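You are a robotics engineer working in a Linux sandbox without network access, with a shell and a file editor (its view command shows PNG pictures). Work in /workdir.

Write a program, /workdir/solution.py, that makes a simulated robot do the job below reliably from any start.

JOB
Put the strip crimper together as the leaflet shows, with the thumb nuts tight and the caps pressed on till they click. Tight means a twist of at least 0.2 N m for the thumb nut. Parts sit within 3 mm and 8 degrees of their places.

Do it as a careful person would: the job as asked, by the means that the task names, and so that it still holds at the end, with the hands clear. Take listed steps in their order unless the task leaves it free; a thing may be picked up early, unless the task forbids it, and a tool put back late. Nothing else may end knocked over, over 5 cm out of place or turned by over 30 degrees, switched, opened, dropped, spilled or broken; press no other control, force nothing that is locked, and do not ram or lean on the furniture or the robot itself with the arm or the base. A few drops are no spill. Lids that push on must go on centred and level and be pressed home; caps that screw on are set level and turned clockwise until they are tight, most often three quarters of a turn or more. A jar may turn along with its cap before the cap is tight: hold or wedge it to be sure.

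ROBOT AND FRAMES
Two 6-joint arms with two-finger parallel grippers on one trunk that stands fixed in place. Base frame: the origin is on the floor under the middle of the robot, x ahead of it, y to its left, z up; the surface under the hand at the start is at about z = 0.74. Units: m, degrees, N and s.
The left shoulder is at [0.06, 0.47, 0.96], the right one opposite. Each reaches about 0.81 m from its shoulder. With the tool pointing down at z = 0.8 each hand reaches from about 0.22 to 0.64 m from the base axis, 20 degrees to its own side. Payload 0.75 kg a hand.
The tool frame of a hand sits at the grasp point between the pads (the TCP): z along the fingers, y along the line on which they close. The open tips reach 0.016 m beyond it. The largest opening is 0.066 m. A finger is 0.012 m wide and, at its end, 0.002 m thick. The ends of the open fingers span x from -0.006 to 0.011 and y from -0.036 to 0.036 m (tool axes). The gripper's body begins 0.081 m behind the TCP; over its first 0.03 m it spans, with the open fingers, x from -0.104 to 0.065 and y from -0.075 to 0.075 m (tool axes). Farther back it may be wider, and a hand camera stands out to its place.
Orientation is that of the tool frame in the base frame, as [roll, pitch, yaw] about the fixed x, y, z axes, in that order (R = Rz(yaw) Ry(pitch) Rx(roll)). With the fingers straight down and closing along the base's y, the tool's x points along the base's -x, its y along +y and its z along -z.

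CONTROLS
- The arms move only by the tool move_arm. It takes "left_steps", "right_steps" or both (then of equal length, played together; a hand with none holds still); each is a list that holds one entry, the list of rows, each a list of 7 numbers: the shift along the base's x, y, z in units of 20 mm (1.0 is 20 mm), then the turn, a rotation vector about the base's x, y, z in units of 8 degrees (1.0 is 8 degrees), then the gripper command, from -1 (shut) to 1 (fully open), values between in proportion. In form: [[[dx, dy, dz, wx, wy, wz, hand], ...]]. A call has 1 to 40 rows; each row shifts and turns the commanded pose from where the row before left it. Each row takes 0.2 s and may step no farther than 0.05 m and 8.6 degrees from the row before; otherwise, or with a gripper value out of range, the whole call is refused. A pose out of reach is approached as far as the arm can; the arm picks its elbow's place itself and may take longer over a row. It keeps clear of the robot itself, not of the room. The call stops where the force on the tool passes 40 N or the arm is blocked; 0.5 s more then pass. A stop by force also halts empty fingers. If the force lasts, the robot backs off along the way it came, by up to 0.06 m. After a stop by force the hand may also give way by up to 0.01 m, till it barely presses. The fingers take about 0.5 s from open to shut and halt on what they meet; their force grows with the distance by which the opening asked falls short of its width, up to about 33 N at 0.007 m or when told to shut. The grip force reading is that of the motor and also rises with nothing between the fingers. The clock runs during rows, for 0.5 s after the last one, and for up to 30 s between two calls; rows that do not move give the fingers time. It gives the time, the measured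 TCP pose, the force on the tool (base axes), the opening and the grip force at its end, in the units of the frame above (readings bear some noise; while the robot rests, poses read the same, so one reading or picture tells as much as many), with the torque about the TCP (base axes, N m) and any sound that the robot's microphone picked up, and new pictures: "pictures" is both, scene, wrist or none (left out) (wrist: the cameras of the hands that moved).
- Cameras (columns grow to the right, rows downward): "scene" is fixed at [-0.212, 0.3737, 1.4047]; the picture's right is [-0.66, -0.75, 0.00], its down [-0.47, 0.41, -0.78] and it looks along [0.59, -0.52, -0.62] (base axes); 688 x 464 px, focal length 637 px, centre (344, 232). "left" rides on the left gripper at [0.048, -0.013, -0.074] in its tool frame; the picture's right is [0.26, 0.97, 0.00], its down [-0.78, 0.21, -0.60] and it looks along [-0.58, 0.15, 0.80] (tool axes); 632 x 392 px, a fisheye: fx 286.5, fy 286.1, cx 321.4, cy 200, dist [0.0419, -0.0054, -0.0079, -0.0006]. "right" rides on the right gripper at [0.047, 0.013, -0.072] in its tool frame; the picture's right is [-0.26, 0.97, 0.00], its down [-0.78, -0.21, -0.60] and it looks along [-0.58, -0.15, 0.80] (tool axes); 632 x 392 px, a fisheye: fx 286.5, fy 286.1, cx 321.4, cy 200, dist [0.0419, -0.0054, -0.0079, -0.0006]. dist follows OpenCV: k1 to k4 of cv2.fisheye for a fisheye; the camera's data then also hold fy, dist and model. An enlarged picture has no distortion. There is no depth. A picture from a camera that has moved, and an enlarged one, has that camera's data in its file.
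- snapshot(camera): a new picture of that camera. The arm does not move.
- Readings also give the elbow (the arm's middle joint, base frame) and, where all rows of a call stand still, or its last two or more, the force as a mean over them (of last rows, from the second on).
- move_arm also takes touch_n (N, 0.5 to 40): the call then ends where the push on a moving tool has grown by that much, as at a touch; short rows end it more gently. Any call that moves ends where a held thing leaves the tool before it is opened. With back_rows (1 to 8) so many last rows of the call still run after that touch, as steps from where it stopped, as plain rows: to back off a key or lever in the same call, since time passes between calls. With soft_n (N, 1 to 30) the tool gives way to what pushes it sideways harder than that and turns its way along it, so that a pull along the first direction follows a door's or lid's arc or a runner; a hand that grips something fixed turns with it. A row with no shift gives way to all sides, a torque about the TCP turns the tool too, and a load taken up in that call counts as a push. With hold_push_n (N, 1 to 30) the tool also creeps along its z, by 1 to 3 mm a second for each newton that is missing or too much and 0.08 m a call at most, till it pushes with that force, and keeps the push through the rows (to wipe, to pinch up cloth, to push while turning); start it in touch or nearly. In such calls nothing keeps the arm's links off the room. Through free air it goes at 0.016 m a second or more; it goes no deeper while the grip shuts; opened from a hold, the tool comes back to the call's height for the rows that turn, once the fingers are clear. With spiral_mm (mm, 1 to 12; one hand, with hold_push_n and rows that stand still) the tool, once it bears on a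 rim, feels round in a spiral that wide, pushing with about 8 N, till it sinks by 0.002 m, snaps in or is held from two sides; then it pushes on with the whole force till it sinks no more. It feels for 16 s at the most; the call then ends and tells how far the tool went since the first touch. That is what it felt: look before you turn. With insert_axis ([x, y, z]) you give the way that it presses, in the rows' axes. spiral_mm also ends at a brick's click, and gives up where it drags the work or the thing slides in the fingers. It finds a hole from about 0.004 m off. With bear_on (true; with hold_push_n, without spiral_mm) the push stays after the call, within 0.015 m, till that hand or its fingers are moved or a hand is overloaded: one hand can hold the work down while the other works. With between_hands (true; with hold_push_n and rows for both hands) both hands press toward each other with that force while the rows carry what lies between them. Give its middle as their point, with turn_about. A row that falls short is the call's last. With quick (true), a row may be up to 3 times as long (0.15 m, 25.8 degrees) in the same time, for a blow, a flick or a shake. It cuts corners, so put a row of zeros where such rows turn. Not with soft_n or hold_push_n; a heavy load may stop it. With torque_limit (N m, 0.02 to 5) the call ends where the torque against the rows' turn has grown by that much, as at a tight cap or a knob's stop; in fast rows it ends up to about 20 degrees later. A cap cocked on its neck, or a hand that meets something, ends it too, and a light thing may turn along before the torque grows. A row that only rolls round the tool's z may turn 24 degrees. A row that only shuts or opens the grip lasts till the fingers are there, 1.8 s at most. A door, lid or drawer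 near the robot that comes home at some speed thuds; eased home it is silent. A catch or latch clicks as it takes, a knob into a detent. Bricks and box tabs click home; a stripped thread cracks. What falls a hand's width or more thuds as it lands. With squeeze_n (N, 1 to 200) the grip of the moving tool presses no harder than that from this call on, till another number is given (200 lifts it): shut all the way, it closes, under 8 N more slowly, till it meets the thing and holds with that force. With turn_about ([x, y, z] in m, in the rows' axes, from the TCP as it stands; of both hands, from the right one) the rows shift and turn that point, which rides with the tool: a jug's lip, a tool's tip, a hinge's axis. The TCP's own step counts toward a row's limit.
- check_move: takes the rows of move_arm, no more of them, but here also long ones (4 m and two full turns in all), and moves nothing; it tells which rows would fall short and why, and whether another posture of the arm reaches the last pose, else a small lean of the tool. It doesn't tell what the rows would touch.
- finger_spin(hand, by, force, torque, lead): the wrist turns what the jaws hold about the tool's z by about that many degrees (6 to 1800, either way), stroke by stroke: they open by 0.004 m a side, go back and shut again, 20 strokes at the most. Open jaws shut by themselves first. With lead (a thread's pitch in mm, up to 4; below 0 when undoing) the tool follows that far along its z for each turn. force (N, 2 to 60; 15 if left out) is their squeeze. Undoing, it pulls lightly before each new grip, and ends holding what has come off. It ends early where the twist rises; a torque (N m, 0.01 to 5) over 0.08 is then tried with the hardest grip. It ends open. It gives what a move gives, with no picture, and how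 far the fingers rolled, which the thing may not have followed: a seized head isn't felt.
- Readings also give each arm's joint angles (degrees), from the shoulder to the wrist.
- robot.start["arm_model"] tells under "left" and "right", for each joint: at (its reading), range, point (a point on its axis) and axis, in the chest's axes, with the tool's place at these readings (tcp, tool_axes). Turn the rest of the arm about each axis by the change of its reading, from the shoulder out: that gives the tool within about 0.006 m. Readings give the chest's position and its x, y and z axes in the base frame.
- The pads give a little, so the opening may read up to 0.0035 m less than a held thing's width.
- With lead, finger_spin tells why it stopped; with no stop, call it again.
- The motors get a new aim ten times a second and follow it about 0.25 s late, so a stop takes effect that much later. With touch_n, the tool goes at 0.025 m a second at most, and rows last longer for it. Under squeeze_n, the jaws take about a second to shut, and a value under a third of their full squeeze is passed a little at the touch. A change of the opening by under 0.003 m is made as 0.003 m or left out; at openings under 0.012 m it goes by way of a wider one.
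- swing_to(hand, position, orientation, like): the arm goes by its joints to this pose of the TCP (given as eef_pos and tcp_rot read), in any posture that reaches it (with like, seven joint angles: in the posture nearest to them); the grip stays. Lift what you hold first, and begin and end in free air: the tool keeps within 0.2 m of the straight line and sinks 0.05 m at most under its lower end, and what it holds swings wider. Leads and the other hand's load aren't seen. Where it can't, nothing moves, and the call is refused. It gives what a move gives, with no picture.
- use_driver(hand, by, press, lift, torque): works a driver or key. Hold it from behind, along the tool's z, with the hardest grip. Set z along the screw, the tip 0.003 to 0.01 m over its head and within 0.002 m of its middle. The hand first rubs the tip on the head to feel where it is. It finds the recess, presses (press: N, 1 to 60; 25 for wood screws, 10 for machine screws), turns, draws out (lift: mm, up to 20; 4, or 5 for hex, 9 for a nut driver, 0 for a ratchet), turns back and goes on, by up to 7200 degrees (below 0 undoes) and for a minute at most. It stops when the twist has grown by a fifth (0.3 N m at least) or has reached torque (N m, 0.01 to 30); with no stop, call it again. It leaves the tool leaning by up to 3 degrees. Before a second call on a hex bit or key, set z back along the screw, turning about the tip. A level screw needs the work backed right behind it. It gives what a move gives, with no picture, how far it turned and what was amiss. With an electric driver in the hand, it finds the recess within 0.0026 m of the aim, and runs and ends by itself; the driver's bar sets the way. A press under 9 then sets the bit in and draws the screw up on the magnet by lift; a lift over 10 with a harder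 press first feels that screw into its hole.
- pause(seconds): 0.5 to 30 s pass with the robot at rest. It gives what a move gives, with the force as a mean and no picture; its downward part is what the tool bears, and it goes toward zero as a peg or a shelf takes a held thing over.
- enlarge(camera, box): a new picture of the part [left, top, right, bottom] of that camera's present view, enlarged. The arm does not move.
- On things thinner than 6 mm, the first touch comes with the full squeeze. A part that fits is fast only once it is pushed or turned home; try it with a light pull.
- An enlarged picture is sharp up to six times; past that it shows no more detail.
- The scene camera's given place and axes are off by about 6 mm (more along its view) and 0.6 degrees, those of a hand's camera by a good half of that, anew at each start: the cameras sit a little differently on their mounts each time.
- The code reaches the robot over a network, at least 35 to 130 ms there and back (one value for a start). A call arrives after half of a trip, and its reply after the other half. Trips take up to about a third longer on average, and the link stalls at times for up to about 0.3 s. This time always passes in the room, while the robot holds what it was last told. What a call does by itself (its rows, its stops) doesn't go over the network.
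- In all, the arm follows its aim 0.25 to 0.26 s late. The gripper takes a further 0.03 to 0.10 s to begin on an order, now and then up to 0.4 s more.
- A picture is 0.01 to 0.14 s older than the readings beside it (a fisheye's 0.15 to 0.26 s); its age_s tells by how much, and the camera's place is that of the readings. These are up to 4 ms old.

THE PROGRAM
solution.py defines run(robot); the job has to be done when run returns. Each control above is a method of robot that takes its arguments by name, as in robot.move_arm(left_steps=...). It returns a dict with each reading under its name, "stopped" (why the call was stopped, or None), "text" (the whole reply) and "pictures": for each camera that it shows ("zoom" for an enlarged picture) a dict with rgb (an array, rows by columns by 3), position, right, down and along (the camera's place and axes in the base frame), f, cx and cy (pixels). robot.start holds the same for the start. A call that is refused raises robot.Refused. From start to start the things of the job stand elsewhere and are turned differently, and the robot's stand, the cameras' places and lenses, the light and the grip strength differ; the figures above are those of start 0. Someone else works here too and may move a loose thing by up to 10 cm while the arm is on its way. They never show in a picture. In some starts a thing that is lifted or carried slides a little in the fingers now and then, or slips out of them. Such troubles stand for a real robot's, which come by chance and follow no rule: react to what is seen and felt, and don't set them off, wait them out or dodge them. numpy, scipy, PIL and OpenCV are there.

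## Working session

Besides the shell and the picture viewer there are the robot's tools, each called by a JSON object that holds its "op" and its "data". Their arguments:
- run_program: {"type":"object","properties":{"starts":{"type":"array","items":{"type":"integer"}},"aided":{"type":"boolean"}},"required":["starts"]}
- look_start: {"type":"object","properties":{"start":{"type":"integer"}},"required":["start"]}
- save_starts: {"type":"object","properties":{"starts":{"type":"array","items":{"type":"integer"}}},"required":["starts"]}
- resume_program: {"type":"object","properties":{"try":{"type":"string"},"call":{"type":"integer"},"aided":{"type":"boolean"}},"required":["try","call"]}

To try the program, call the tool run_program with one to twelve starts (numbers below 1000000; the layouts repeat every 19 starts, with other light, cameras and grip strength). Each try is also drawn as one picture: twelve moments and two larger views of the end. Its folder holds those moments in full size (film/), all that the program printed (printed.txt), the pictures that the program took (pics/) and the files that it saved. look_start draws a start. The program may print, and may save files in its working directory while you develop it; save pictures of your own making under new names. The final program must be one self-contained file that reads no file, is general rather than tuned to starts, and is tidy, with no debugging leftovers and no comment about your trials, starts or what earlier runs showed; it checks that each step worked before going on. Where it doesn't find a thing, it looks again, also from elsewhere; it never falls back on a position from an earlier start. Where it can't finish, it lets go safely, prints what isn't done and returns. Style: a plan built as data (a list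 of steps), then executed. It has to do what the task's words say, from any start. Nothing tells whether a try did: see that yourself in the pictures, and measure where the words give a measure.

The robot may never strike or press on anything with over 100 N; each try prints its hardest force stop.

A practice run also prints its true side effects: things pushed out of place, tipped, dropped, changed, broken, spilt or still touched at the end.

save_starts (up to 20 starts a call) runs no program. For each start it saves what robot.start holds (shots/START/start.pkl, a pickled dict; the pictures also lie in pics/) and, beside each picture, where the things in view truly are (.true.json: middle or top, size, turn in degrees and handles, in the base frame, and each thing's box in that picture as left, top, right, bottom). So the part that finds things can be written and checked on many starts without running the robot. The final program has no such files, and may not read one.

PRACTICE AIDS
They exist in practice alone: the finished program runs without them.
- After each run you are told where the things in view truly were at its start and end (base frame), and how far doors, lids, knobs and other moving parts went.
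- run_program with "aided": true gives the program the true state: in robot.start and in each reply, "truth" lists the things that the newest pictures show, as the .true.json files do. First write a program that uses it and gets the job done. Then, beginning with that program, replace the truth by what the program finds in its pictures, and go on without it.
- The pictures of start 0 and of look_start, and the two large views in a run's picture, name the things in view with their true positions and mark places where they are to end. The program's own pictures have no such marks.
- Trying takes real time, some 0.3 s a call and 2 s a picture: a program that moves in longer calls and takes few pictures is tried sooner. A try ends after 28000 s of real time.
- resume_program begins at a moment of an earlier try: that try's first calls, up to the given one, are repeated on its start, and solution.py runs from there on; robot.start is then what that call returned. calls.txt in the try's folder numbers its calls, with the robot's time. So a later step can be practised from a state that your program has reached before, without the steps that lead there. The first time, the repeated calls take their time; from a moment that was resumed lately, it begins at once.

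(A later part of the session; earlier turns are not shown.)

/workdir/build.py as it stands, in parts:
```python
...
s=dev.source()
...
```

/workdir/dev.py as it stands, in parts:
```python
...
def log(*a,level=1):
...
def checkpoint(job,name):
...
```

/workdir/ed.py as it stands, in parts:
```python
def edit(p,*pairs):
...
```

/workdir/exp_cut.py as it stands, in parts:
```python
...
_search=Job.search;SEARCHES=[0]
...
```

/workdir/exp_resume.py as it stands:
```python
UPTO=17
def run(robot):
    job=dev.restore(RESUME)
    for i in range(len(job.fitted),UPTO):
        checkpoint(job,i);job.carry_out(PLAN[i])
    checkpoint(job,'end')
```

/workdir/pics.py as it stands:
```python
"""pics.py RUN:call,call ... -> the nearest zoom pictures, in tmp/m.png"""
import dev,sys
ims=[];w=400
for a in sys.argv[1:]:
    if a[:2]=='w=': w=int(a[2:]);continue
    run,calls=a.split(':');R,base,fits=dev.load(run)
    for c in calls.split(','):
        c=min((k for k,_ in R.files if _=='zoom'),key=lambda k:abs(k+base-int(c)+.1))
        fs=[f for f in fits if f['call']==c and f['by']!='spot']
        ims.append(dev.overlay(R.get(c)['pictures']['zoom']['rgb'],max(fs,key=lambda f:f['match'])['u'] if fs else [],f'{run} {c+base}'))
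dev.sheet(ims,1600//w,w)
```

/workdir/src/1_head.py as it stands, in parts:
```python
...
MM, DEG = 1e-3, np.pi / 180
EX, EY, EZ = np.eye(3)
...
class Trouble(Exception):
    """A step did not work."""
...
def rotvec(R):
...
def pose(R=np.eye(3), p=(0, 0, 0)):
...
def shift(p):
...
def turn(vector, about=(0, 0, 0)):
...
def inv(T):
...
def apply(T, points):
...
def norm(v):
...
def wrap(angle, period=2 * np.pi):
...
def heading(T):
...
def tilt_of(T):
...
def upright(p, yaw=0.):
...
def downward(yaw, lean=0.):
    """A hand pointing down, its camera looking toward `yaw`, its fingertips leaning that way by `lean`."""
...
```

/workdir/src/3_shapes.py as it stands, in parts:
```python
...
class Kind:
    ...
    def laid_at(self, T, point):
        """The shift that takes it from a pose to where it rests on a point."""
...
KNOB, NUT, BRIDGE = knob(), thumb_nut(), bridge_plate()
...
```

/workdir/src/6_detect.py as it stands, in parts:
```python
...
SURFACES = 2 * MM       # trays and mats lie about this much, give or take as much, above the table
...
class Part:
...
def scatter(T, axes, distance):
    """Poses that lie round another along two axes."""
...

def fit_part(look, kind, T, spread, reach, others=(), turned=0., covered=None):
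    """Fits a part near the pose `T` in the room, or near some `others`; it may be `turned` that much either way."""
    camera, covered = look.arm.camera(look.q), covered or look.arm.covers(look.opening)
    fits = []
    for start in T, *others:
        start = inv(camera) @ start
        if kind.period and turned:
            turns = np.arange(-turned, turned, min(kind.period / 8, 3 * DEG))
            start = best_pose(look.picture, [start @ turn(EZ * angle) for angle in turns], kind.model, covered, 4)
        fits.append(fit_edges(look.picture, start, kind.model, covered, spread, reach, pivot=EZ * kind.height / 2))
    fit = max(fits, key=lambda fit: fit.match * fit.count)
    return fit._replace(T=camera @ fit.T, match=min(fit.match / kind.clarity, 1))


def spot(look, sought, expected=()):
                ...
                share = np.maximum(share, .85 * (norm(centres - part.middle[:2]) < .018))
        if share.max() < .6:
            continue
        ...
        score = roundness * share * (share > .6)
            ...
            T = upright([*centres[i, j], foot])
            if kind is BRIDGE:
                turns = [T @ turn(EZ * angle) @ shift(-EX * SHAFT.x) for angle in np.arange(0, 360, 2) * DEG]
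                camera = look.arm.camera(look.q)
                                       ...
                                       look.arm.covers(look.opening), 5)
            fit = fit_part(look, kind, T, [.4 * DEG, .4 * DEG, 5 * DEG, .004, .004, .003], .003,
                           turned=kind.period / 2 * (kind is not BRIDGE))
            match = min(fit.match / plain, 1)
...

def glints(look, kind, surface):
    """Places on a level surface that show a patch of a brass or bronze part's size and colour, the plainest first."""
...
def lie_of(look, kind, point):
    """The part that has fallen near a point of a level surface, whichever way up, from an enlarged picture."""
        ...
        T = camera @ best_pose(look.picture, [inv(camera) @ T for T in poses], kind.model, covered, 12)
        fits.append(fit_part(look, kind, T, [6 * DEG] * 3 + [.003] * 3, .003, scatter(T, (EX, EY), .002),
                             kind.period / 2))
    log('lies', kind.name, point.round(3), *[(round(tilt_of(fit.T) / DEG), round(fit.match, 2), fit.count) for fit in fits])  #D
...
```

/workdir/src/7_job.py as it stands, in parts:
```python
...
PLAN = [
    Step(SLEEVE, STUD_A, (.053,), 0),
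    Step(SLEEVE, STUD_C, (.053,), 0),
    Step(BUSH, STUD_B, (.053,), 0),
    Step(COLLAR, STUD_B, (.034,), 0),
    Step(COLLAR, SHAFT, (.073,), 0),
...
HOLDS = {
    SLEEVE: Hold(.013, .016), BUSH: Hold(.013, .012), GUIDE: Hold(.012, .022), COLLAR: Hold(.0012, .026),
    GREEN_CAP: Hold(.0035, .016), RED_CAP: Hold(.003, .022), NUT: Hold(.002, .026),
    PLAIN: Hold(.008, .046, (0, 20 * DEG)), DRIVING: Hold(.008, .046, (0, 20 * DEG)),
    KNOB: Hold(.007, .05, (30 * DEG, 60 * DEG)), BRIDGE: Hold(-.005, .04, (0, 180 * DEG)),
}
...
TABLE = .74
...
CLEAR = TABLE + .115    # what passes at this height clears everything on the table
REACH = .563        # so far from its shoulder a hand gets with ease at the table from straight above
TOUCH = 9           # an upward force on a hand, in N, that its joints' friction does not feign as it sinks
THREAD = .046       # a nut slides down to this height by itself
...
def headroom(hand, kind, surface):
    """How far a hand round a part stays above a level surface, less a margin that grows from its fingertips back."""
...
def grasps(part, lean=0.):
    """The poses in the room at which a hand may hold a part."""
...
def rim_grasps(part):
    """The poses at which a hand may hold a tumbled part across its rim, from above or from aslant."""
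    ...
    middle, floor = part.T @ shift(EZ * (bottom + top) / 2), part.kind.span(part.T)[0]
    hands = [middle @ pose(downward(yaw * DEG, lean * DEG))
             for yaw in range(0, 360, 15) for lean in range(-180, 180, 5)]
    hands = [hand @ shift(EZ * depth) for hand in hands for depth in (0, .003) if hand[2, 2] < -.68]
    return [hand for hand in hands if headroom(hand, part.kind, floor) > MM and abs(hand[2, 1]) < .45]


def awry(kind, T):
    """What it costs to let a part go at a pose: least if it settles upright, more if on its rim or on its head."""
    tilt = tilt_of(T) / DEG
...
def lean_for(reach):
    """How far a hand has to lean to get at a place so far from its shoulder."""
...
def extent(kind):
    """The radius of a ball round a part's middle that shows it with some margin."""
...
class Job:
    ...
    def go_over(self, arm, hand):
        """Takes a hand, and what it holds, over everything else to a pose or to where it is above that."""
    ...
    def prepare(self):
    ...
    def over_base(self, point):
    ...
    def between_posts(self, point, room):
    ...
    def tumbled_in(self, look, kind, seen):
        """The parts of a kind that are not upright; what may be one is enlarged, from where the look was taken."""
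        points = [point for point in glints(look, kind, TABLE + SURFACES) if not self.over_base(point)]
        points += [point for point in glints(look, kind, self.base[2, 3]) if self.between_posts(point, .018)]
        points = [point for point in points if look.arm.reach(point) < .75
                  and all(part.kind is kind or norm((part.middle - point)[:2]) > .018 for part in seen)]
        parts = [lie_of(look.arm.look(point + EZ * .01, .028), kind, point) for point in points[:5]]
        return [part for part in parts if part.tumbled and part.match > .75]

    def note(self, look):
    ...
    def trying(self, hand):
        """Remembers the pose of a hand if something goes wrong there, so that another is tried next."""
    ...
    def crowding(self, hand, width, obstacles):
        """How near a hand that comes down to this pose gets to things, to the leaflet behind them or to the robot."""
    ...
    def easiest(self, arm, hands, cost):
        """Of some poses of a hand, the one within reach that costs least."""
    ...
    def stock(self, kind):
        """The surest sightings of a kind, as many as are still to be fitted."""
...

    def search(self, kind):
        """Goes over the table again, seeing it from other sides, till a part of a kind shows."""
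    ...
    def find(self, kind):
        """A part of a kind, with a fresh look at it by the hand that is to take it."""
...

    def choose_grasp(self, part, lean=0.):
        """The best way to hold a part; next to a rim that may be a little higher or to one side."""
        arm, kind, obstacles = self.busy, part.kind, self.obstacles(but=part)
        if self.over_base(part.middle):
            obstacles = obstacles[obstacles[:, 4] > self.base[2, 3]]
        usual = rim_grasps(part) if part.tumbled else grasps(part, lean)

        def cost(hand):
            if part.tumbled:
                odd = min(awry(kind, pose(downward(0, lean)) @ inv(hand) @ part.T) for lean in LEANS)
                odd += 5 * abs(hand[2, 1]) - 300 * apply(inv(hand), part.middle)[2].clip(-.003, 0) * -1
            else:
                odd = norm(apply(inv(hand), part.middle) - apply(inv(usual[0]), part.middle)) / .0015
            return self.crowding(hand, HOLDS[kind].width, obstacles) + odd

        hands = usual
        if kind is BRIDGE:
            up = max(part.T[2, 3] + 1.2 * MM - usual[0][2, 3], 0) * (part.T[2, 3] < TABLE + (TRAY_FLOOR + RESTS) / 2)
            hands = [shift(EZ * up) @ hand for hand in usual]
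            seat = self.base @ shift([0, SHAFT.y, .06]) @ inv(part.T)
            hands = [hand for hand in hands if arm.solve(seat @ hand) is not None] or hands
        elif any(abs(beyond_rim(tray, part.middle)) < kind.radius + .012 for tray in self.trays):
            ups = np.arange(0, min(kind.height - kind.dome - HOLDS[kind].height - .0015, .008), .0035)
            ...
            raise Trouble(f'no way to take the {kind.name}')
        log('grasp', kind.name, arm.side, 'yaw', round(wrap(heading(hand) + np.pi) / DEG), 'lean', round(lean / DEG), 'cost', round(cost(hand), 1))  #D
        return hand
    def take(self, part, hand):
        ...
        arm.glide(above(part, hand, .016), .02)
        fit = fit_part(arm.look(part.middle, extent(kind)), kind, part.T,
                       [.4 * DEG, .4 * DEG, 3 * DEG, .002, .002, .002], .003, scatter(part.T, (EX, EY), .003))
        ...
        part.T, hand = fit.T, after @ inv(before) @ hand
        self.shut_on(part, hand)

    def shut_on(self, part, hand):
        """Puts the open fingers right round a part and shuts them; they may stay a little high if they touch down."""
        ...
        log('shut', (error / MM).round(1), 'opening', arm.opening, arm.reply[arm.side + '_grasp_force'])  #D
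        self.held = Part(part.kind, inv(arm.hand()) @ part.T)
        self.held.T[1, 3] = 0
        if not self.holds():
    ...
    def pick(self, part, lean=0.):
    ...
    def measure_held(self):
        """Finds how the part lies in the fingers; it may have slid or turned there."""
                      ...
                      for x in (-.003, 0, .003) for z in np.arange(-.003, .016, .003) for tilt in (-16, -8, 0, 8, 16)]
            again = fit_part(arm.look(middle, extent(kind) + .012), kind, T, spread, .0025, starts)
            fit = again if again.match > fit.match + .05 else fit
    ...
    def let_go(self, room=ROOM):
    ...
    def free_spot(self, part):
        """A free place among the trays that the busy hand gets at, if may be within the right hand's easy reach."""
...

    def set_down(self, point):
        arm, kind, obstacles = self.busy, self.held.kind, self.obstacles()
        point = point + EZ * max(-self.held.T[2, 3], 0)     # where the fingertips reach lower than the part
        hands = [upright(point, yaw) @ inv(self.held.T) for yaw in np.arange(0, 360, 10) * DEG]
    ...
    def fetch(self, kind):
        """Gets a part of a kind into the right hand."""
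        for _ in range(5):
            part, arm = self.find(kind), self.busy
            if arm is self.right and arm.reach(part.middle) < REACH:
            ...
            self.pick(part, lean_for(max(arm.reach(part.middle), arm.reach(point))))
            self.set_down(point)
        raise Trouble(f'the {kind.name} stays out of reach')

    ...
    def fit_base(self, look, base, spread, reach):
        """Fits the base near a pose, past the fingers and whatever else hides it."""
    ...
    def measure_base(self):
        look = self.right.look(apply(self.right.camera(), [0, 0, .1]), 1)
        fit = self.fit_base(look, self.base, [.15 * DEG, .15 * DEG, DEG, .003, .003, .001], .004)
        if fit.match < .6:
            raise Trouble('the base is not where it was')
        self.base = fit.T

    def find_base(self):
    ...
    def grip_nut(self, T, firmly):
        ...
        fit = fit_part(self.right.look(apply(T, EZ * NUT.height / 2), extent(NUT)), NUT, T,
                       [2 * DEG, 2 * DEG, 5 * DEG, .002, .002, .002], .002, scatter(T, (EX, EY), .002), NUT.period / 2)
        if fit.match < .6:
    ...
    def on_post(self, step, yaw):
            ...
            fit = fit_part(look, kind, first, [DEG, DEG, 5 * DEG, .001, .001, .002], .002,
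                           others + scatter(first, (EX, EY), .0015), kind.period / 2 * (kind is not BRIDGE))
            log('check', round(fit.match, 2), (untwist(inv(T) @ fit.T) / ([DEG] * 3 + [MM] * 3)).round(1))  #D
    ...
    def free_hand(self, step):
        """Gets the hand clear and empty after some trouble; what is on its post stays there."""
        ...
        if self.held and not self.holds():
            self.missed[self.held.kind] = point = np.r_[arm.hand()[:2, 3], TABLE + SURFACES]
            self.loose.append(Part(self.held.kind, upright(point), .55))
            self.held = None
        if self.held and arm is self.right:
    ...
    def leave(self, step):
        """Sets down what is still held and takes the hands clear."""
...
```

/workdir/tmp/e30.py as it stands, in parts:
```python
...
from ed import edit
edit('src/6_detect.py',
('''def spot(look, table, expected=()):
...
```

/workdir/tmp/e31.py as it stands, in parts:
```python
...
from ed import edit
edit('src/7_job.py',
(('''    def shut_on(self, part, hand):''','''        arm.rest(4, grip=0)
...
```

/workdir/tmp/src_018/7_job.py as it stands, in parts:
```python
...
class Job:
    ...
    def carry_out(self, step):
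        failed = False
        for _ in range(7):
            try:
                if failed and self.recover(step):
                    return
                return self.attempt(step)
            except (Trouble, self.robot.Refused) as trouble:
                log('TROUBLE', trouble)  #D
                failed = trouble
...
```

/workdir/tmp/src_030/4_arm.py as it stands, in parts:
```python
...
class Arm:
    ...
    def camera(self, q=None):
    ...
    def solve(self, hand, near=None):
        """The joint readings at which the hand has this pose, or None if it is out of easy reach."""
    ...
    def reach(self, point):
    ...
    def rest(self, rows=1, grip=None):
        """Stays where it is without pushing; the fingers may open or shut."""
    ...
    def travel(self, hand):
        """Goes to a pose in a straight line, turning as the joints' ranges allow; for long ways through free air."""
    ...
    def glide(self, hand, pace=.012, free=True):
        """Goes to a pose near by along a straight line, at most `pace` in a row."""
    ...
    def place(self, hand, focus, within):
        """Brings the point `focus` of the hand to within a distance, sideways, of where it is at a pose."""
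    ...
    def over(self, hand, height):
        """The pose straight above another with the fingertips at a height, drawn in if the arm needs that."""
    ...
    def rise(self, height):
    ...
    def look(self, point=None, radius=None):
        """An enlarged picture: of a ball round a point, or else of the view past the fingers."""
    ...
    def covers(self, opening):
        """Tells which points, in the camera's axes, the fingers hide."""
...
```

```bash
cd /workdir && python3 - <<'E'
from ed import edit
edit('src/6_detect.py',
("def fit_part(look, kind, T, spread, reach, others=(), turned=0., covered=None):\n    \"\"\"Fits a part near the pose `T` in the room, or near some `others`; it may be `turned` that much either way.\"\"\"\n    camera, covered = look.arm.camera(look.q), covered or look.arm.covers(look.opening)",
 "def fit_part(look, kind, T, spread, reach, others=(), turned=False):\n    \"\"\"Fits a part near the pose `T` in the room, or near some `others`; it may be `turned` about its axis.\"\"\"\n    camera, covered = look.arm.camera(look.q), look.arm.covers(look.opening)"),
("        if kind.period and turned:\n            turns = np.arange(-turned, turned, min(kind.period / 8, 3 * DEG))",
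 "        if turned and 0 < kind.period < np.pi:\n            turns = np.arange(-kind.period / 2, kind.period / 2, min(kind.period / 8, 3 * DEG))"),
("[.4 * DEG, .4 * DEG, 5 * DEG, .004, .004, .003], .003,\n                           turned=kind.period / 2 * (kind is not BRIDGE))","[.4 * DEG, .4 * DEG, 5 * DEG, .004, .004, .003], .003, turned=True)"),
("scatter(T, (EX, EY), .002),\n                             kind.period / 2))","scatter(T, (EX, EY), .002), True))"))
edit('src/7_job.py',
("others + scatter(first, (EX, EY), .0015), kind.period / 2 * (kind is not BRIDGE))","others + scatter(first, (EX, EY), .0015), turned=True)"),
("scatter(T, (EX, EY), .002), NUT.period / 2)","scatter(T, (EX, EY), .002), turned=True)"),
("kind, T, spread, .0025, starts)","kind, T, spread, .0025, starts, turned=True)"),
("TOUCH = 9 ","LEANS = np.arange(-35, 46, 5) * DEG     # so far a hand can lean before its body or its camera meets the table\nTOUCH = 9 "),
(("    hands = [middle @ pose(downward(yaw * DEG","def awry("),
'''    hands = [middle @ pose(downward(yaw * DEG, lean * DEG))
             for yaw in range(0, 360, 10) for lean in range(-180, 180, 5)]
    hands = [hand @ shift(EZ * depth) for hand in hands for depth in (.003, 0, -.002)
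             if hand[2, 2] < -.68 and abs(hand[2, 1]) < .45]
    return [hand for hand in hands if headroom(hand, part.kind, floor) > MM]


'''),
(("        points = [point for point in glints(look, kind, TABLE + SURFACES)","        return [part for part in parts if part.tumbled"),
'''        points = [point for point in glints(look, kind, TABLE + SURFACES) if not self.over_base(point)]
        points += [point for point in glints(look, kind, self.base[2, 3]) if self.between_posts(point, .018)]
        points = [part.T[:3, 3] for part in seen if part.kind is kind] + [
            point for point in points if all(norm((part.middle - point)[:2]) > .018 for part in seen)]
        parts = [lie_of(look.arm.look(point + EZ * .01, .028), kind, point) for point in points[:6]
                 if look.arm.reach(point) < .75]
'''),
(("    def choose_grasp(self, part, lean=0.):","        if kind is BRIDGE:\n            up ="),
'''    def choose_grasp(self, part, lean=0.):
        """The best way to hold a part; next to a rim that may be a little higher or to one side.

        A tumbled part is held so that a lean of the hand can bring it upright, or at least nearer to that.
        """
        arm, kind, obstacles = self.busy, part.kind, self.obstacles(but=part)
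        if self.over_base(part.middle):
            obstacles = obstacles[obstacles[:, 4] > self.base[2, 3]]
        hands = usual = grasps(part, lean)

        def cost(hand):
            middle = apply(inv(hand), part.middle)
            if part.tumbled:
                odd = min(awry(kind, pose(downward(0, lean)) @ inv(hand) @ part.T) for lean in LEANS)
                odd += middle[2] / .003 + 5 * abs(hand[2, 1])
            else:
                odd = norm(middle - apply(inv(usual[0]), part.middle)) / .0015
            return self.crowding(hand, HOLDS[kind].width, obstacles) + odd

        if part.tumbled:
            hands = rim_grasps(part)
'''),
("        if kind is BRIDGE:\n            up =","        elif kind is BRIDGE:\n            up ="),
("'lean', round(lean / DEG), 'cost'","'lean', round(np.arcsin(-hand[2, 0]) / DEG), 'tumbled' * part.tumbled, 'cost'"),
(("        fit = fit_part(arm.look(part.middle, extent(kind)), kind, part.T,","        self.shut_on(part, hand)\n\n    def shut_on"),
'''        spread = [(4 if part.tumbled else .4) * DEG] * 2 + [3 * DEG, .002, .002, .002]
        fit = fit_part(arm.look(part.middle, extent(kind)), kind, part.T, spread, .003,
                       scatter(part.T, (EX, EY), .003), turned=part.tumbled)
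        log('close', round(fit.match, 2), ((fit.T - part.T)[:3, 3] / MM).round(1))  #D
        if fit.match < .55:
            raise Trouble(f'the {kind.name} is not where it was')
        middle, turned = part.middle, rotvec(fit.T[:3, :3] @ part.T[:3, :3].T)[2] * bool(kind.period or part.tumbled)
        part.T = fit.T
        hand = shift(part.middle - middle) @ turn(EZ * turned, middle) @ hand
'''),
("        self.held = Part(part.kind, inv(arm.hand()) @ part.T)\n","        self.held = Part(part.kind, inv(arm.hand()) @ part.T, tumbled=part.tumbled)\n"),
("    def set_down(self, point):\n        arm, kind, obstacles = self.busy, self.held.kind, self.obstacles()\n",
'''    def turn_up(self, point):
        """Sets a tumbled part down as nearly upright as the hand can lean, or else squarely on its rim or head."""
        arm, kind, T, obstacles = self.busy, self.held.kind, self.held.T, self.obstacles()
        hands = [pose(downward(yaw * DEG, lean)) for yaw in range(0, 360, 15) for lean in LEANS]
        hands = [kind.laid_at(hand @ T, point) @ hand for hand in hands]
        hand = self.easiest(arm, [hand for hand in hands if headroom(hand, kind, point[2]) > 0],
                            lambda hand: self.crowding(hand, HOLDS[kind].width, obstacles) + awry(kind, hand @ T))
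        with self.trying(shift(point)):
            if hand is None:
                raise Trouble(f'no way to turn the {kind.name} up')
            log('turn up', round(tilt_of(hand @ T) / DEG), 'yaw', round(wrap(heading(hand) + np.pi) / DEG), 'lean', round(np.arcsin(-hand[2, 0]) / DEG), 'cost', round(self.crowding(hand, HOLDS[kind].width, obstacles), 1))  #D
            self.go_over(arm, hand)
            arm.place(shift(EZ * .012) @ hand, (0, 0, 0), 2 * MM)
            arm.glide(shift(-EZ * 1.5 * MM) @ hand, .003, free=False)
            log('laid', ((arm.hand() - hand)[:3, 3] / MM).round(1), arm.force)  #D
        self.let_go()
        self.miss(kind, point)

    def set_down(self, point):
        if self.held.tumbled:
            return self.turn_up(point)
        arm, kind, obstacles = self.busy, self.held.kind, self.obstacles()
'''),
("            self.missed[self.held.kind] = point = np.r_[arm.hand()[:2, 3], TABLE + SURFACES]\n            self.loose.append(Part(self.held.kind, upright(point), .55))\n",
 "            self.miss(self.held.kind, np.r_[arm.hand()[:2, 3], TABLE + SURFACES])\n"),
("    def search(self, kind):",'''    def miss(self, kind, point):
        """Takes note that a part should be somewhere about a point, whichever way up."""
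        self.missed[kind] = point
        self.loose.append(Part(kind, upright(point), .55))

    def search(self, kind):'''),
(("        for _ in range(5):\n            part, arm = self.find(kind)","            self.set_down(point)\n        raise"),
'''        for _ in range(7):
            part, arm = self.find(kind), self.busy
            if arm is self.right and arm.reach(part.middle) < REACH and not part.tumbled:
                return self.pick(part)
            point = self.free_spot(part)
            self.pick(part, lean_for(max(arm.reach(part.middle), arm.reach(point))))
'''),
("""        fit = self.fit_base(look, self.base, [.15 * DEG, .15 * DEG, DEG, .003, .003, .001], .004)
        if fit.match < .6:
            raise Trouble('the base is not where it was')
        self.base = fit.T
""","""        for slack in 1, 3:
            spread = [.15 * DEG, .15 * DEG, slack * DEG, slack * .003, slack * .003, .001]
            fit = self.fit_base(look, self.base, spread, slack * .004)
            if fit.match > .6:
                self.base = fit.T
                return
        raise Trouble('the base is not where it was')
"""))
E
python3 build.py && python3 lint.py; cat build.py; grep -n "over_base" src/*.py
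```

```text
undefined kind in top
"""python3 build.py [exp_file] -> solution.py with the recording harness; python3 build.py final -> the bare program"""
import sys,dev
s=dev.source()
if sys.argv[1:]==['final']:
    s=''.join(l for l in s.splitlines(True) if not l.rstrip().endswith('#D'))
else:
    args=sys.argv[1:]
    if args[:1]==['resume']:
        s+=f'\nRESUME={"/workdir/runs/"+args[1]+"/ck_"+args[2]+".pkl"!r};dev.BASE_CALLS={args[2]}\n'+open('exp_resume.py').read();args=args[3:]
    for f in args: s+='\n'+(f if '=' in f else open(f).read())+'\n'
    s="import sys as _s;_s.path.insert(0,'/workdir');import dev\n"+s+'''
_run=run
def run(robot):
    robot=dev.ROBOT=dev.Rec(robot);dev.G=globals();dev.hook()
    try: _run(robot)
    except Exception as e:
        import traceback;dev.log(traceback.format_exc());print('CRASH',repr(e)[:100])
    finally: dev.save_all()
'''
open('/workdir/solution.py','w').write(s)
src/7_job.py:212:    def over_base(self, point):
src/7_job.py:217:        return self.over_base(point) and norm((posts - point)[:, :2]).min() > room
src/7_job.py:222:        seen = [part for part in spot(look, ON_TABLE, expected) if not self.over_base(part.middle)]
src/7_job.py:232:        points = [point for point in glints(look, kind, TABLE + SURFACES) if not self.over_base(point)]
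src/7_job.py:319:            return self.right.reach(part.middle) + .3 * (part.match < .6) - self.over_base(part.middle)
src/7_job.py:363:        if self.over_base(part.middle):
```

```bash
cd /workdir && cat > exp_tumble.py <<'E'
# dev only: lets nuts and collars fall aslant, to practise turning them up
_choose=Job.choose;OTHERS=[];_search=Job.search;FAILS=[0]
def choose(self,kind):
    parts=[p for p in self.stock(kind) if p.match>.5 and all(norm((p.middle-o)[:2])>.012 for o in OTHERS)]
    return min(parts,default=None,key=lambda p:self.right.reach(p.middle)+.3*(p.match<.6))
def search(self,kind):
    if FAILS[0]>=1: raise KeyError('lost')
    try: return _search(self,kind)
    except Trouble: FAILS[0]+=1;raise
Job.choose=choose;Job.search=search
def get(job,kind):
    step=next(s for s in PLAN if s.kind is kind)
    for k in range(6):
        try:
            if k: job.free_hand(step)
            job.fetch(kind);job.busy.rise(CLEAR);job.measure_held();return
        except (Trouble,job.robot.Refused) as t: log('TROUBLE',t)
    raise KeyError('gave up')
def run(robot):
    job=Job(robot);job.prepare();checkpoint(job,0)
    rng=np.random.default_rng(int(abs(job.base[0,3])*1e7));arm=job.right
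    for n,kind in enumerate(ROUNDS):
        if job.held and job.held.kind is not kind: job.set_down(job.free_spot(Part(job.held.kind,arm.hand()@job.held.T)))
        if not job.held:
            OTHERS.clear();get(job,kind)
            OTHERS.extend(p.middle for p in job.stock(kind) if p.match>.6);job.loose=[p for p in job.loose if p.kind is not kind or p.match>.6]
        point=job.free_spot(Part(kind,shift(np.r_[rng.uniform(.3,.45),rng.uniform(-.45,.05),TABLE])))
        lean=rng.uniform(50,110)*DEG if kind is NUT else rng.uniform(70,90)*DEG
        for k in range(200):
            hand=pose(downward(rng.uniform(-np.pi,np.pi),lean),point+EZ*(.02+.09*np.sin(lean)-.1*min(np.cos(lean),0)-.07*max(np.cos(lean),0)))
            if arm.solve(hand) is not None and arm.solve(shift(EZ*.05)@hand) is not None and job.crowding(hand,.026,job.obstacles())<1 and abs(arm.solve(hand)[3])<100*DEG: break
            lean=max(lean-.3*DEG,45*DEG)
        arm.rise(CLEAR+.06);arm.travel(arm.over(hand,CLEAR+.05));arm.glide(hand)
        log('DROP',kind.name,round(lean/DEG),hand[:3,3].round(3));job.let_go();arm.rest(5);arm.rise(CLEAR+.05)
        job.miss(kind,point);arm.travel(pose(downward(0),point+EZ*.17));checkpoint(job,'dropped')
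        get(job,kind);log('RECOVERED',kind.name);print('ok',n)
    job.leave(PLAN[0])
E
python3 build.py "ROUNDS=[NUT,NUT,COLLAR]" exp_tumble.py
```

```text
(no output)
```

{"op": "run_program", "data": {"starts": [0,5,307,9]}}

```text
start 0: the program ran to its end; ended at 166 s after 102 calls; force stops 0; side effects: none; picture: runs/031_start0/film.png
truly, at the start (base frame, m): crimper base middle [0.406, -0.259, 0.784], turned 20.0 degrees; steel bush middle [0.455, -0.065, 0.761], turned -90.0 degrees; bronze collar middle [0.305, -0.065, 0.748], turned -90.0 degrees; spacer sleeve middle [0.348, 0.04, 0.761], turned -151.0 degrees; guide roller middle [0.344, 0.198, 0.755], turned 31.0 degrees; bronze collar middle [0.305, -0.445, 0.748], turned -90.0 degrees; spacer sleeve middle [0.305, -0.497, 0.761], turned -90.0 degrees; guide roller middle [0.271, -0.604, 0.759], turned -167.0 degrees; plain fluted roller middle [0.38, -0.055, 0.756], turned -90.0 degrees; driving roller middle [0.372, -0.455, 0.767], turned -90.0 degrees; bridge plate middle [0.46, -0.525, 0.756], turned -90.0 degrees; turning knob middle [0.365, -0.593, 0.754], turned -17.0 degrees; guide cap middle [0.261, 0.039, 0.75], turned -29.0 degrees; guide cap middle [0.313, -0.681, 0.746], turned 174.0 degrees; thumb nut middle [0.291, 0.193, 0.747], turned 144.0 degrees; thumb nut middle [0.401, 0.002, 0.751], turned -63.0 degrees
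truly, at the end (base frame, m): crimper base middle [0.406, -0.259, 0.784], turned 20.0 degrees; steel bush middle [0.455, -0.065, 0.761], turned -90.0 degrees; bronze collar middle [0.305, -0.065, 0.748], turned -90.0 degrees; spacer sleeve middle [0.348, 0.04, 0.761], turned -150.0 degrees; guide roller middle [0.344, 0.198, 0.755], turned 31.0 degrees; bronze collar middle [0.305, -0.445, 0.748], turned -90.0 degrees; spacer sleeve middle [0.305, -0.497, 0.761], turned -90.0 degrees; guide roller middle [0.271, -0.604, 0.759], turned -167.0 degrees; plain fluted roller middle [0.38, -0.055, 0.756], turned -90.0 degrees; driving roller middle [0.372, -0.455, 0.767], turned -90.0 degrees; bridge plate middle [0.46, -0.525, 0.756], turned -90.0 degrees; turning knob middle [0.365, -0.593, 0.754], turned -17.0 degrees; guide cap middle [0.261, 0.039, 0.75], turned -29.0 degrees; guide cap middle [0.313, -0.681, 0.746], turned 174.0 degrees; thumb nut middle [0.291, 0.193, 0.747], turned 144.0 degrees; thumb nut middle [0.462, -0.365, 0.753], turned 15.0 degrees
CRASH TypeError("can't multiply sequence by non-int of type 'numpy.bool'")

start 5: the program ran to its end; ended at 214 s after 123 calls; force stops 0; side effects: none; picture: runs/031_start5/film.png
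truly, at the start (base frame, m): crimper base middle [0.324, -0.247, 0.784], turned -50.0 degrees; steel bush middle [0.455, -0.065, 0.761], turned -90.0 degrees; bronze collar middle [0.305, -0.065, 0.748], turned -90.0 degrees; spacer sleeve middle [0.348, 0.211, 0.757], turned -102.0 degrees; guide roller middle [0.41, 0.195, 0.755], turned 71.0 degrees; bronze collar middle [0.295, -0.441, 0.748], turned -89.0 degrees; spacer sleeve middle [0.296, -0.493, 0.761], turned -89.0 degrees; guide roller middle [0.318, -0.533, 0.759], turned 159.0 degrees; plain fluted roller middle [0.38, -0.055, 0.756], turned -90.0 degrees; driving roller middle [0.362, -0.449, 0.767], turned -89.0 degrees; bridge plate middle [0.451, -0.518, 0.756], turned -89.0 degrees; turning knob middle [0.391, -0.715, 0.75], turned -4.0 degrees; guide cap middle [0.388, 0.006, 0.75], turned -29.0 degrees; guide cap middle [0.408, -0.607, 0.75], turned -150.0 degrees; thumb nut middle [0.348, 0.033, 0.751], turned 112.0 degrees; thumb nut middle [0.373, 0.115, 0.751], turned -54.0 degrees
truly, at the end (base frame, m): crimper base middle [0.324, -0.247, 0.784], turned -50.0 degrees; steel bush middle [0.455, -0.065, 0.761], turned -90.0 degrees; bronze collar middle [0.305, -0.065, 0.748], turned -90.0 degrees; spacer sleeve middle [0.348, 0.211, 0.757], turned -102.0 degrees; guide roller middle [0.41, 0.195, 0.755], turned 71.0 degrees; bronze collar middle [0.295, -0.441, 0.748], turned -89.0 degrees; spacer sleeve middle [0.296, -0.493, 0.761], turned -89.0 degrees; guide roller middle [0.318, -0.533, 0.759], turned 159.0 degrees; plain fluted roller middle [0.38, -0.055, 0.756], turned -90.0 degrees; driving roller middle [0.362, -0.449, 0.767], turned -89.0 degrees; bridge plate middle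 [0.451, -0.518, 0.756], turned -89.0 degrees; turning knob middle [0.391, -0.715, 0.75], turned -4.0 degrees; guide cap middle [0.388, 0.006, 0.75], turned -29.0 degrees; guide cap middle [0.408, -0.607, 0.75], turned -150.0 degrees; thumb nut middle [0.335, 0.037, 0.751], turned 128.0 degrees; thumb nut middle [0.469, -0.329, 0.753], turned 158.0 degrees
CRASH TypeError("can't multiply sequence by non-int of type 'numpy.bool'")

start 307: the program ran to its end; ended at 126 s after 82 calls; force stops 0; side effects: cr nut1 is still touched; picture: runs/031_start307/film.png
truly, at the start (base frame, m): crimper base middle [0.435, -0.255, 0.784], turned -56.0 degrees; bronze collar middle [0.405, -0.065, 0.748], turned -90.0 degrees; spacer sleeve middle [0.31, 0.035, 0.757], turned 145.0 degrees; guide roller middle [0.308, 0.079, 0.755], turned -166.0 degrees; bronze collar middle [0.405, -0.445, 0.748], turned -90.0 degrees; spacer sleeve middle [0.405, -0.497, 0.761], turned -90.0 degrees; guide roller middle [0.366, -0.596, 0.759], turned -15.0 degrees; plain fluted roller middle [0.48, -0.055, 0.756], turned -90.0 degrees; driving roller middle [0.472, -0.455, 0.767], turned -90.0 degrees; bridge plate middle [0.56, -0.525, 0.756], turned -90.0 degrees; turning knob middle [0.472, -0.535, 0.754], turned -90.0 degrees; guide cap middle [0.321, 0.18, 0.746], turned 46.0 degrees; guide cap middle [0.381, -0.541, 0.75], turned -36.0 degrees; thumb nut middle [0.419, 0.106, 0.751], turned 176.0 degrees; thumb nut middle [0.419, 0.045, 0.751], turned -7.0 degrees; thumb nut middle [0.561, 0.165, 0.747], turned 69.0 degrees
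truly, at the end (base frame, m): crimper base middle [0.435, -0.255, 0.784], turned -56.0 degrees; steel bush middle [0.555, -0.065, 0.761], turned -90.0 degrees; bronze collar middle [0.405, -0.065, 0.748], turned -90.0 degrees; spacer sleeve middle [0.31, 0.035, 0.757], turned 145.0 degrees; guide roller middle [0.308, 0.079, 0.755], turned -166.0 degrees; bronze collar middle [0.405, -0.445, 0.748], turned -90.0 degrees; spacer sleeve middle [0.405, -0.497, 0.761], turned -90.0 degrees; guide roller middle [0.366, -0.596, 0.759], turned -15.0 degrees; plain fluted roller middle [0.48, -0.055, 0.756], turned -90.0 degrees; driving roller middle [0.472, -0.455, 0.767], turned -90.0 degrees; bridge plate middle [0.56, -0.525, 0.756], turned -90.0 degrees; turning knob middle [0.472, -0.535, 0.754], turned -90.0 degrees; guide cap middle [0.321, 0.18, 0.746], turned 46.0 degrees; guide cap middle [0.381, -0.541, 0.75], turned -36.0 degrees; thumb nut middle [0.419, 0.106, 0.751], turned 176.0 degrees; thumb nut middle [0.329, -0.132, 0.872], turned -102.0 degrees
CRASH Trouble('the right arm fell short')

start 9: the program ran to its end; ended at 191 s after 115 calls; force stops 0; side effects: none; picture: runs/031_start9/film.png
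truly, at the start (base frame, m): crimper base middle [0.439, -0.228, 0.784], turned -163.0 degrees; steel bush middle [0.494, -0.006, 0.761], turned -86.0 degrees; bronze collar middle [0.344, -0.017, 0.748], turned -86.0 degrees; spacer sleeve middle [0.377, 0.068, 0.761], turned 178.0 degrees; guide roller middle [0.364, 0.139, 0.759], turned 48.0 degrees; bronze collar middle [0.342, -0.383, 0.748], turned -92.0 degrees; spacer sleeve middle [0.34, -0.435, 0.761], turned -92.0 degrees; guide roller middle [0.462, -0.631, 0.755], turned -111.0 degrees; plain fluted roller middle [0.418, -0.001, 0.756], turned -86.0 degrees; driving roller middle [0.408, -0.395, 0.767], turned -92.0 degrees; bridge plate middle [0.493, -0.469, 0.756], turned -92.0 degrees; turning knob middle [0.34, -0.621, 0.75], turned -22.0 degrees; guide cap middle [0.314, 0.177, 0.75], turned -143.0 degrees; guide cap middle [0.352, -0.545, 0.75], turned -92.0 degrees; thumb nut middle [0.309, 0.107, 0.751], turned -137.0 degrees; thumb nut middle [0.429, 0.054, 0.751], turned 27.0 degrees
truly, at the end (base frame, m): crimper base middle [0.439, -0.228, 0.784], turned -163.0 degrees; steel bush middle [0.494, -0.006, 0.761], turned -86.0 degrees; bronze collar middle [0.344, -0.017, 0.748], turned -86.0 degrees; spacer sleeve middle [0.377, 0.068, 0.761], turned 178.0 degrees; guide roller middle [0.364, 0.139, 0.759], turned 48.0 degrees; bronze collar middle [0.342, -0.383, 0.748], turned -92.0 degrees; spacer sleeve middle [0.34, -0.435, 0.761], turned -92.0 degrees; guide roller middle [0.462, -0.631, 0.755], turned -111.0 degrees; plain fluted roller middle [0.418, -0.001, 0.756], turned -86.0 degrees; driving roller middle [0.408, -0.395, 0.767], turned -92.0 degrees; bridge plate middle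 [0.493, -0.469, 0.756], turned -92.0 degrees; turning knob middle [0.34, -0.621, 0.75], turned -22.0 degrees; guide cap middle [0.314, 0.177, 0.75], turned -143.0 degrees; guide cap middle [0.352, -0.545, 0.75], turned -92.0 degrees; thumb nut middle [0.289, -0.262, 0.747], turned 111.0 degrees; thumb nut middle [0.429, 0.054, 0.751], turned 27.0 degrees
ok 0
CRASH TypeError("can't multiply sequence by non-int of type 'numpy.bool'")
```

```bash
cd /workdir; for s in 0 5 9; do echo == $s; sed -n '/DROP/,$p' runs/031_start$s/log.txt | grep -vE "^[0-9]+ [0-9]+s    " | cut -c1-170 | tail -32; done
```

```text
== 0
86 133s  DROP thumb nut 91 [ 0.46  -0.367  0.851]
88 135s  heard thud 0.0375
91 144s  === step dropped 
94 146s  lies thumb nut [ 0.464 -0.374  0.742] (1, 0.33, 204) (40, 0.36, 220) (89, 0.49, 289) (179, 0.39, 253)
94 146s  gone thumb nut [ 0.46  -0.367  0.747]
97 151s  lies thumb nut [ 0.464 -0.374  0.742] (2, 0.34, 204) (34, 0.4, 246) (91, 0.93, 293) (178, 0.42, 251)
98 151s  lies thumb nut [ 0.654 -0.454  0.742] (5, 0.36, 234) (37, 0.4, 270) (93, 0.45, 287) (175, 0.34, 287)
99 151s  lies thumb nut [ 0.626 -0.362  0.742] (3, 0.4, 220) (37, 0.39, 200) (94, 0.48, 287) (179, 0.32, 286)
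100 151s  lies thumb nut [ 0.621 -0.378  0.742] (1, 0.31, 220) (35, 0.4, 220) (94, 0.4, 285) (178, 0.25, 286)
101 0s  lies thumb nut [ 0.662 -0.415  0.742] (6, 0.34, 233) (36, 0.42, 339) (89, 0.37, 260) (176, 0.38, 290)
102 0s  lies thumb nut [ 0.675 -0.373  0.742] (8, 0.43, 247) (36, 0.44, 344) (88, 0.4, 255) (176, 0.52, 287)
102 0s  spot [ 0.465 -0.366  0.74 ] 0.0
102 0s  Traceback (most recent call last):
  File "solution.py", line 1941, in run
    try: _run(robot)
         ~~~~^^^^^^^
  File "solution.py", line 1934, in run
    get(job,kind);log('RECOVERED',kind.name);print('ok',n)
    ~~~^^^^^^^^^^
  File "solution.py", line 1914, in get
    job.fetch(kind);job.busy.rise(CLEAR);job.measure_held();return
    ~~~~~~~~~^^^^^^
  File "solution.py", line 1534, in fetch
    self.pick(part, lean_for(max(arm.reach(part.middle), arm.reach(point))))
    ~~~~~~~~~^^^^^^^^^^^^^^^^^^^^^^^^^^^^^^^^^^^^^^^^^^^^^^^^^^^^^^^^^^^^^^^
  File "solution.py", line 1434, in pick
    hand = self.choose_grasp(part, lean)
  File "solution.py", line 1389, in choose_grasp
    log('grasp', kind.name, arm.side, 'yaw', round(wrap(heading(hand) + np.pi) / DEG), 'lean', round(np.arcsin(-hand[2, 0]) / DEG), 'tumbled' * part.tumbled, 'cost', roun
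                                                                                                                                    ~~~~~~~~~~^~~~~~~~~~~~~~
TypeError: can't multiply sequence by non-int of type 'numpy.bool'

== 5
109 187s  === step dropped 
112 188s  lies thumb nut [ 0.469 -0.329  0.742] (0, 0.47, 204) (41, 0.57, 219) (90, 0.5, 306) (177, 0.49, 253)
112 188s  gone thumb nut [ 0.45  -0.354  0.747]
115 193s  lies thumb nut [ 0.47  -0.329  0.742] (1, 0.47, 202) (36, 0.54, 233) (90, 0.8, 260) (178, 0.48, 251)
116 193s  lies thumb nut [ 0.665 -0.376  0.742] (4, 0.35, 233) (32, 0.36, 200) (86, 0.42, 286) (174, 0.42, 286)
117 193s  lies thumb nut [ 0.666 -0.346  0.742] (3, 0.44, 220) (37, 0.37, 268) (90, 0.46, 286) (173, 0.43, 285)
118 193s  lies thumb nut [ 0.668 -0.429  0.742] (5, 0.39, 233) (40, 0.38, 344) (84, 0.37, 285) (176, 0.35, 287)
119 0s  lies thumb nut [ 0.63  -0.276  0.742] (3, 0.42, 219) (34, 0.46, 200) (93, 0.47, 288) (177, 0.37, 287)
120 0s  lies thumb nut [ 0.637 -0.257  0.742] (7, 0.43, 234) (37, 0.46, 231) (94, 0.5, 333) (175, 0.45, 290)
120 0s  gone thumb nut [ 0.45  -0.354  0.747]
123 213s  lies thumb nut [ 0.469 -0.33   0.742] (2, 0.51, 205) (37, 0.51, 200) (90, 0.98, 316) (178, 0.48, 252)
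123 213s  spot [ 0.47  -0.329  0.74 ] 0.0
123 213s  Traceback (most recent call last):
  File "solution.py", line 1941, in run
    try: _run(robot)
         ~~~~^^^^^^^
  File "solution.py", line 1934, in run
    get(job,kind);log('RECOVERED',kind.name);print('ok',n)
    ~~~^^^^^^^^^^
  File "solution.py", line 1914, in get
    job.fetch(kind);job.busy.rise(CLEAR);job.measure_held();return
    ~~~~~~~~~^^^^^^
  File "solution.py", line 1534, in fetch
    self.pick(part, lean_for(max(arm.reach(part.middle), arm.reach(point))))
    ~~~~~~~~~^^^^^^^^^^^^^^^^^^^^^^^^^^^^^^^^^^^^^^^^^^^^^^^^^^^^^^^^^^^^^^^
  File "solution.py", line 1434, in pick
    hand = self.choose_grasp(part, lean)
  File "solution.py", line 1389, in choose_grasp
    log('grasp', kind.name, arm.side, 'yaw', round(wrap(heading(hand) + np.pi) / DEG), 'lean', round(np.arcsin(-hand[2, 0]) / DEG), 'tumbled' * part.tumbled, 'cost', roun
                                                                                                                                    ~~~~~~~~~~^~~~~~~~~~~~~~
TypeError: can't multiply sequence by non-int of type 'numpy.bool'

== 9
94 156s  shut [-0.3 -1.   0. ] opening 0.0246 26.5
97 158s  held 1 195 moved [-0.1 -0.2 -0.1  0.  -0.1  0.9] at [-2.18 -0.08  1.14] axis [-0.2  0.2]
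97 158s  RECOVERED thumb nut
97 158s  spot [ 0.29  -0.292  0.74 ] 0.2
100 168s  DROP thumb nut 77 [ 0.29  -0.292  0.831]
105 178s  === step dropped 
107 180s  gone thumb nut [ 0.29  -0.292  0.747]
110 182s  lies thumb nut [ 0.285 -0.264  0.738] (0, 0.98, 202) (34, 0.45, 220) (88, 0.48, 233) (180, 1.0, 250)
110 182s  gone thumb nut [ 0.29  -0.292  0.747]
112 188s  gone thumb nut [ 0.287 -0.263  0.747]
115 190s  lies thumb nut [ 0.285 -0.264  0.737] (0, 0.95, 205) (34, 0.43, 218) (87, 0.43, 244) (179, 0.98, 253)
115 190s  spot [ 0.285 -0.263  0.74 ] 0.0
115 190s  Traceback (most recent call last):
  File "solution.py", line 1941, in run
    try: _run(robot)
         ~~~~^^^^^^^
  File "solution.py", line 1934, in run
    get(job,kind);log('RECOVERED',kind.name);print('ok',n)
    ~~~^^^^^^^^^^
  File "solution.py", line 1914, in get
    job.fetch(kind);job.busy.rise(CLEAR);job.measure_held();return
    ~~~~~~~~~^^^^^^
  File "solution.py", line 1534, in fetch
    self.pick(part, lean_for(max(arm.reach(part.middle), arm.reach(point))))
    ~~~~~~~~~^^^^^^^^^^^^^^^^^^^^^^^^^^^^^^^^^^^^^^^^^^^^^^^^^^^^^^^^^^^^^^^
  File "solution.py", line 1434, in pick
    hand = self.choose_grasp(part, lean)
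  File "solution.py", line 1389, in choose_grasp
    log('grasp', kind.name, arm.side, 'yaw', round(wrap(heading(hand) + np.pi) / DEG), 'lean', round(np.arcsin(-hand[2, 0]) / DEG), 'tumbled' * part.tumbled, 'cost', roun
                                                                                                                                    ~~~~~~~~~~^~~~~~~~~~~~~~
TypeError: can't multiply sequence by non-int of type 'numpy.bool'
```

```bash
cd /workdir && python3 pics.py 031_start0:93,94,97,98 031_start5:111,112,115,123 031_start9:107,110,112,115
```

```text
(no output)
```

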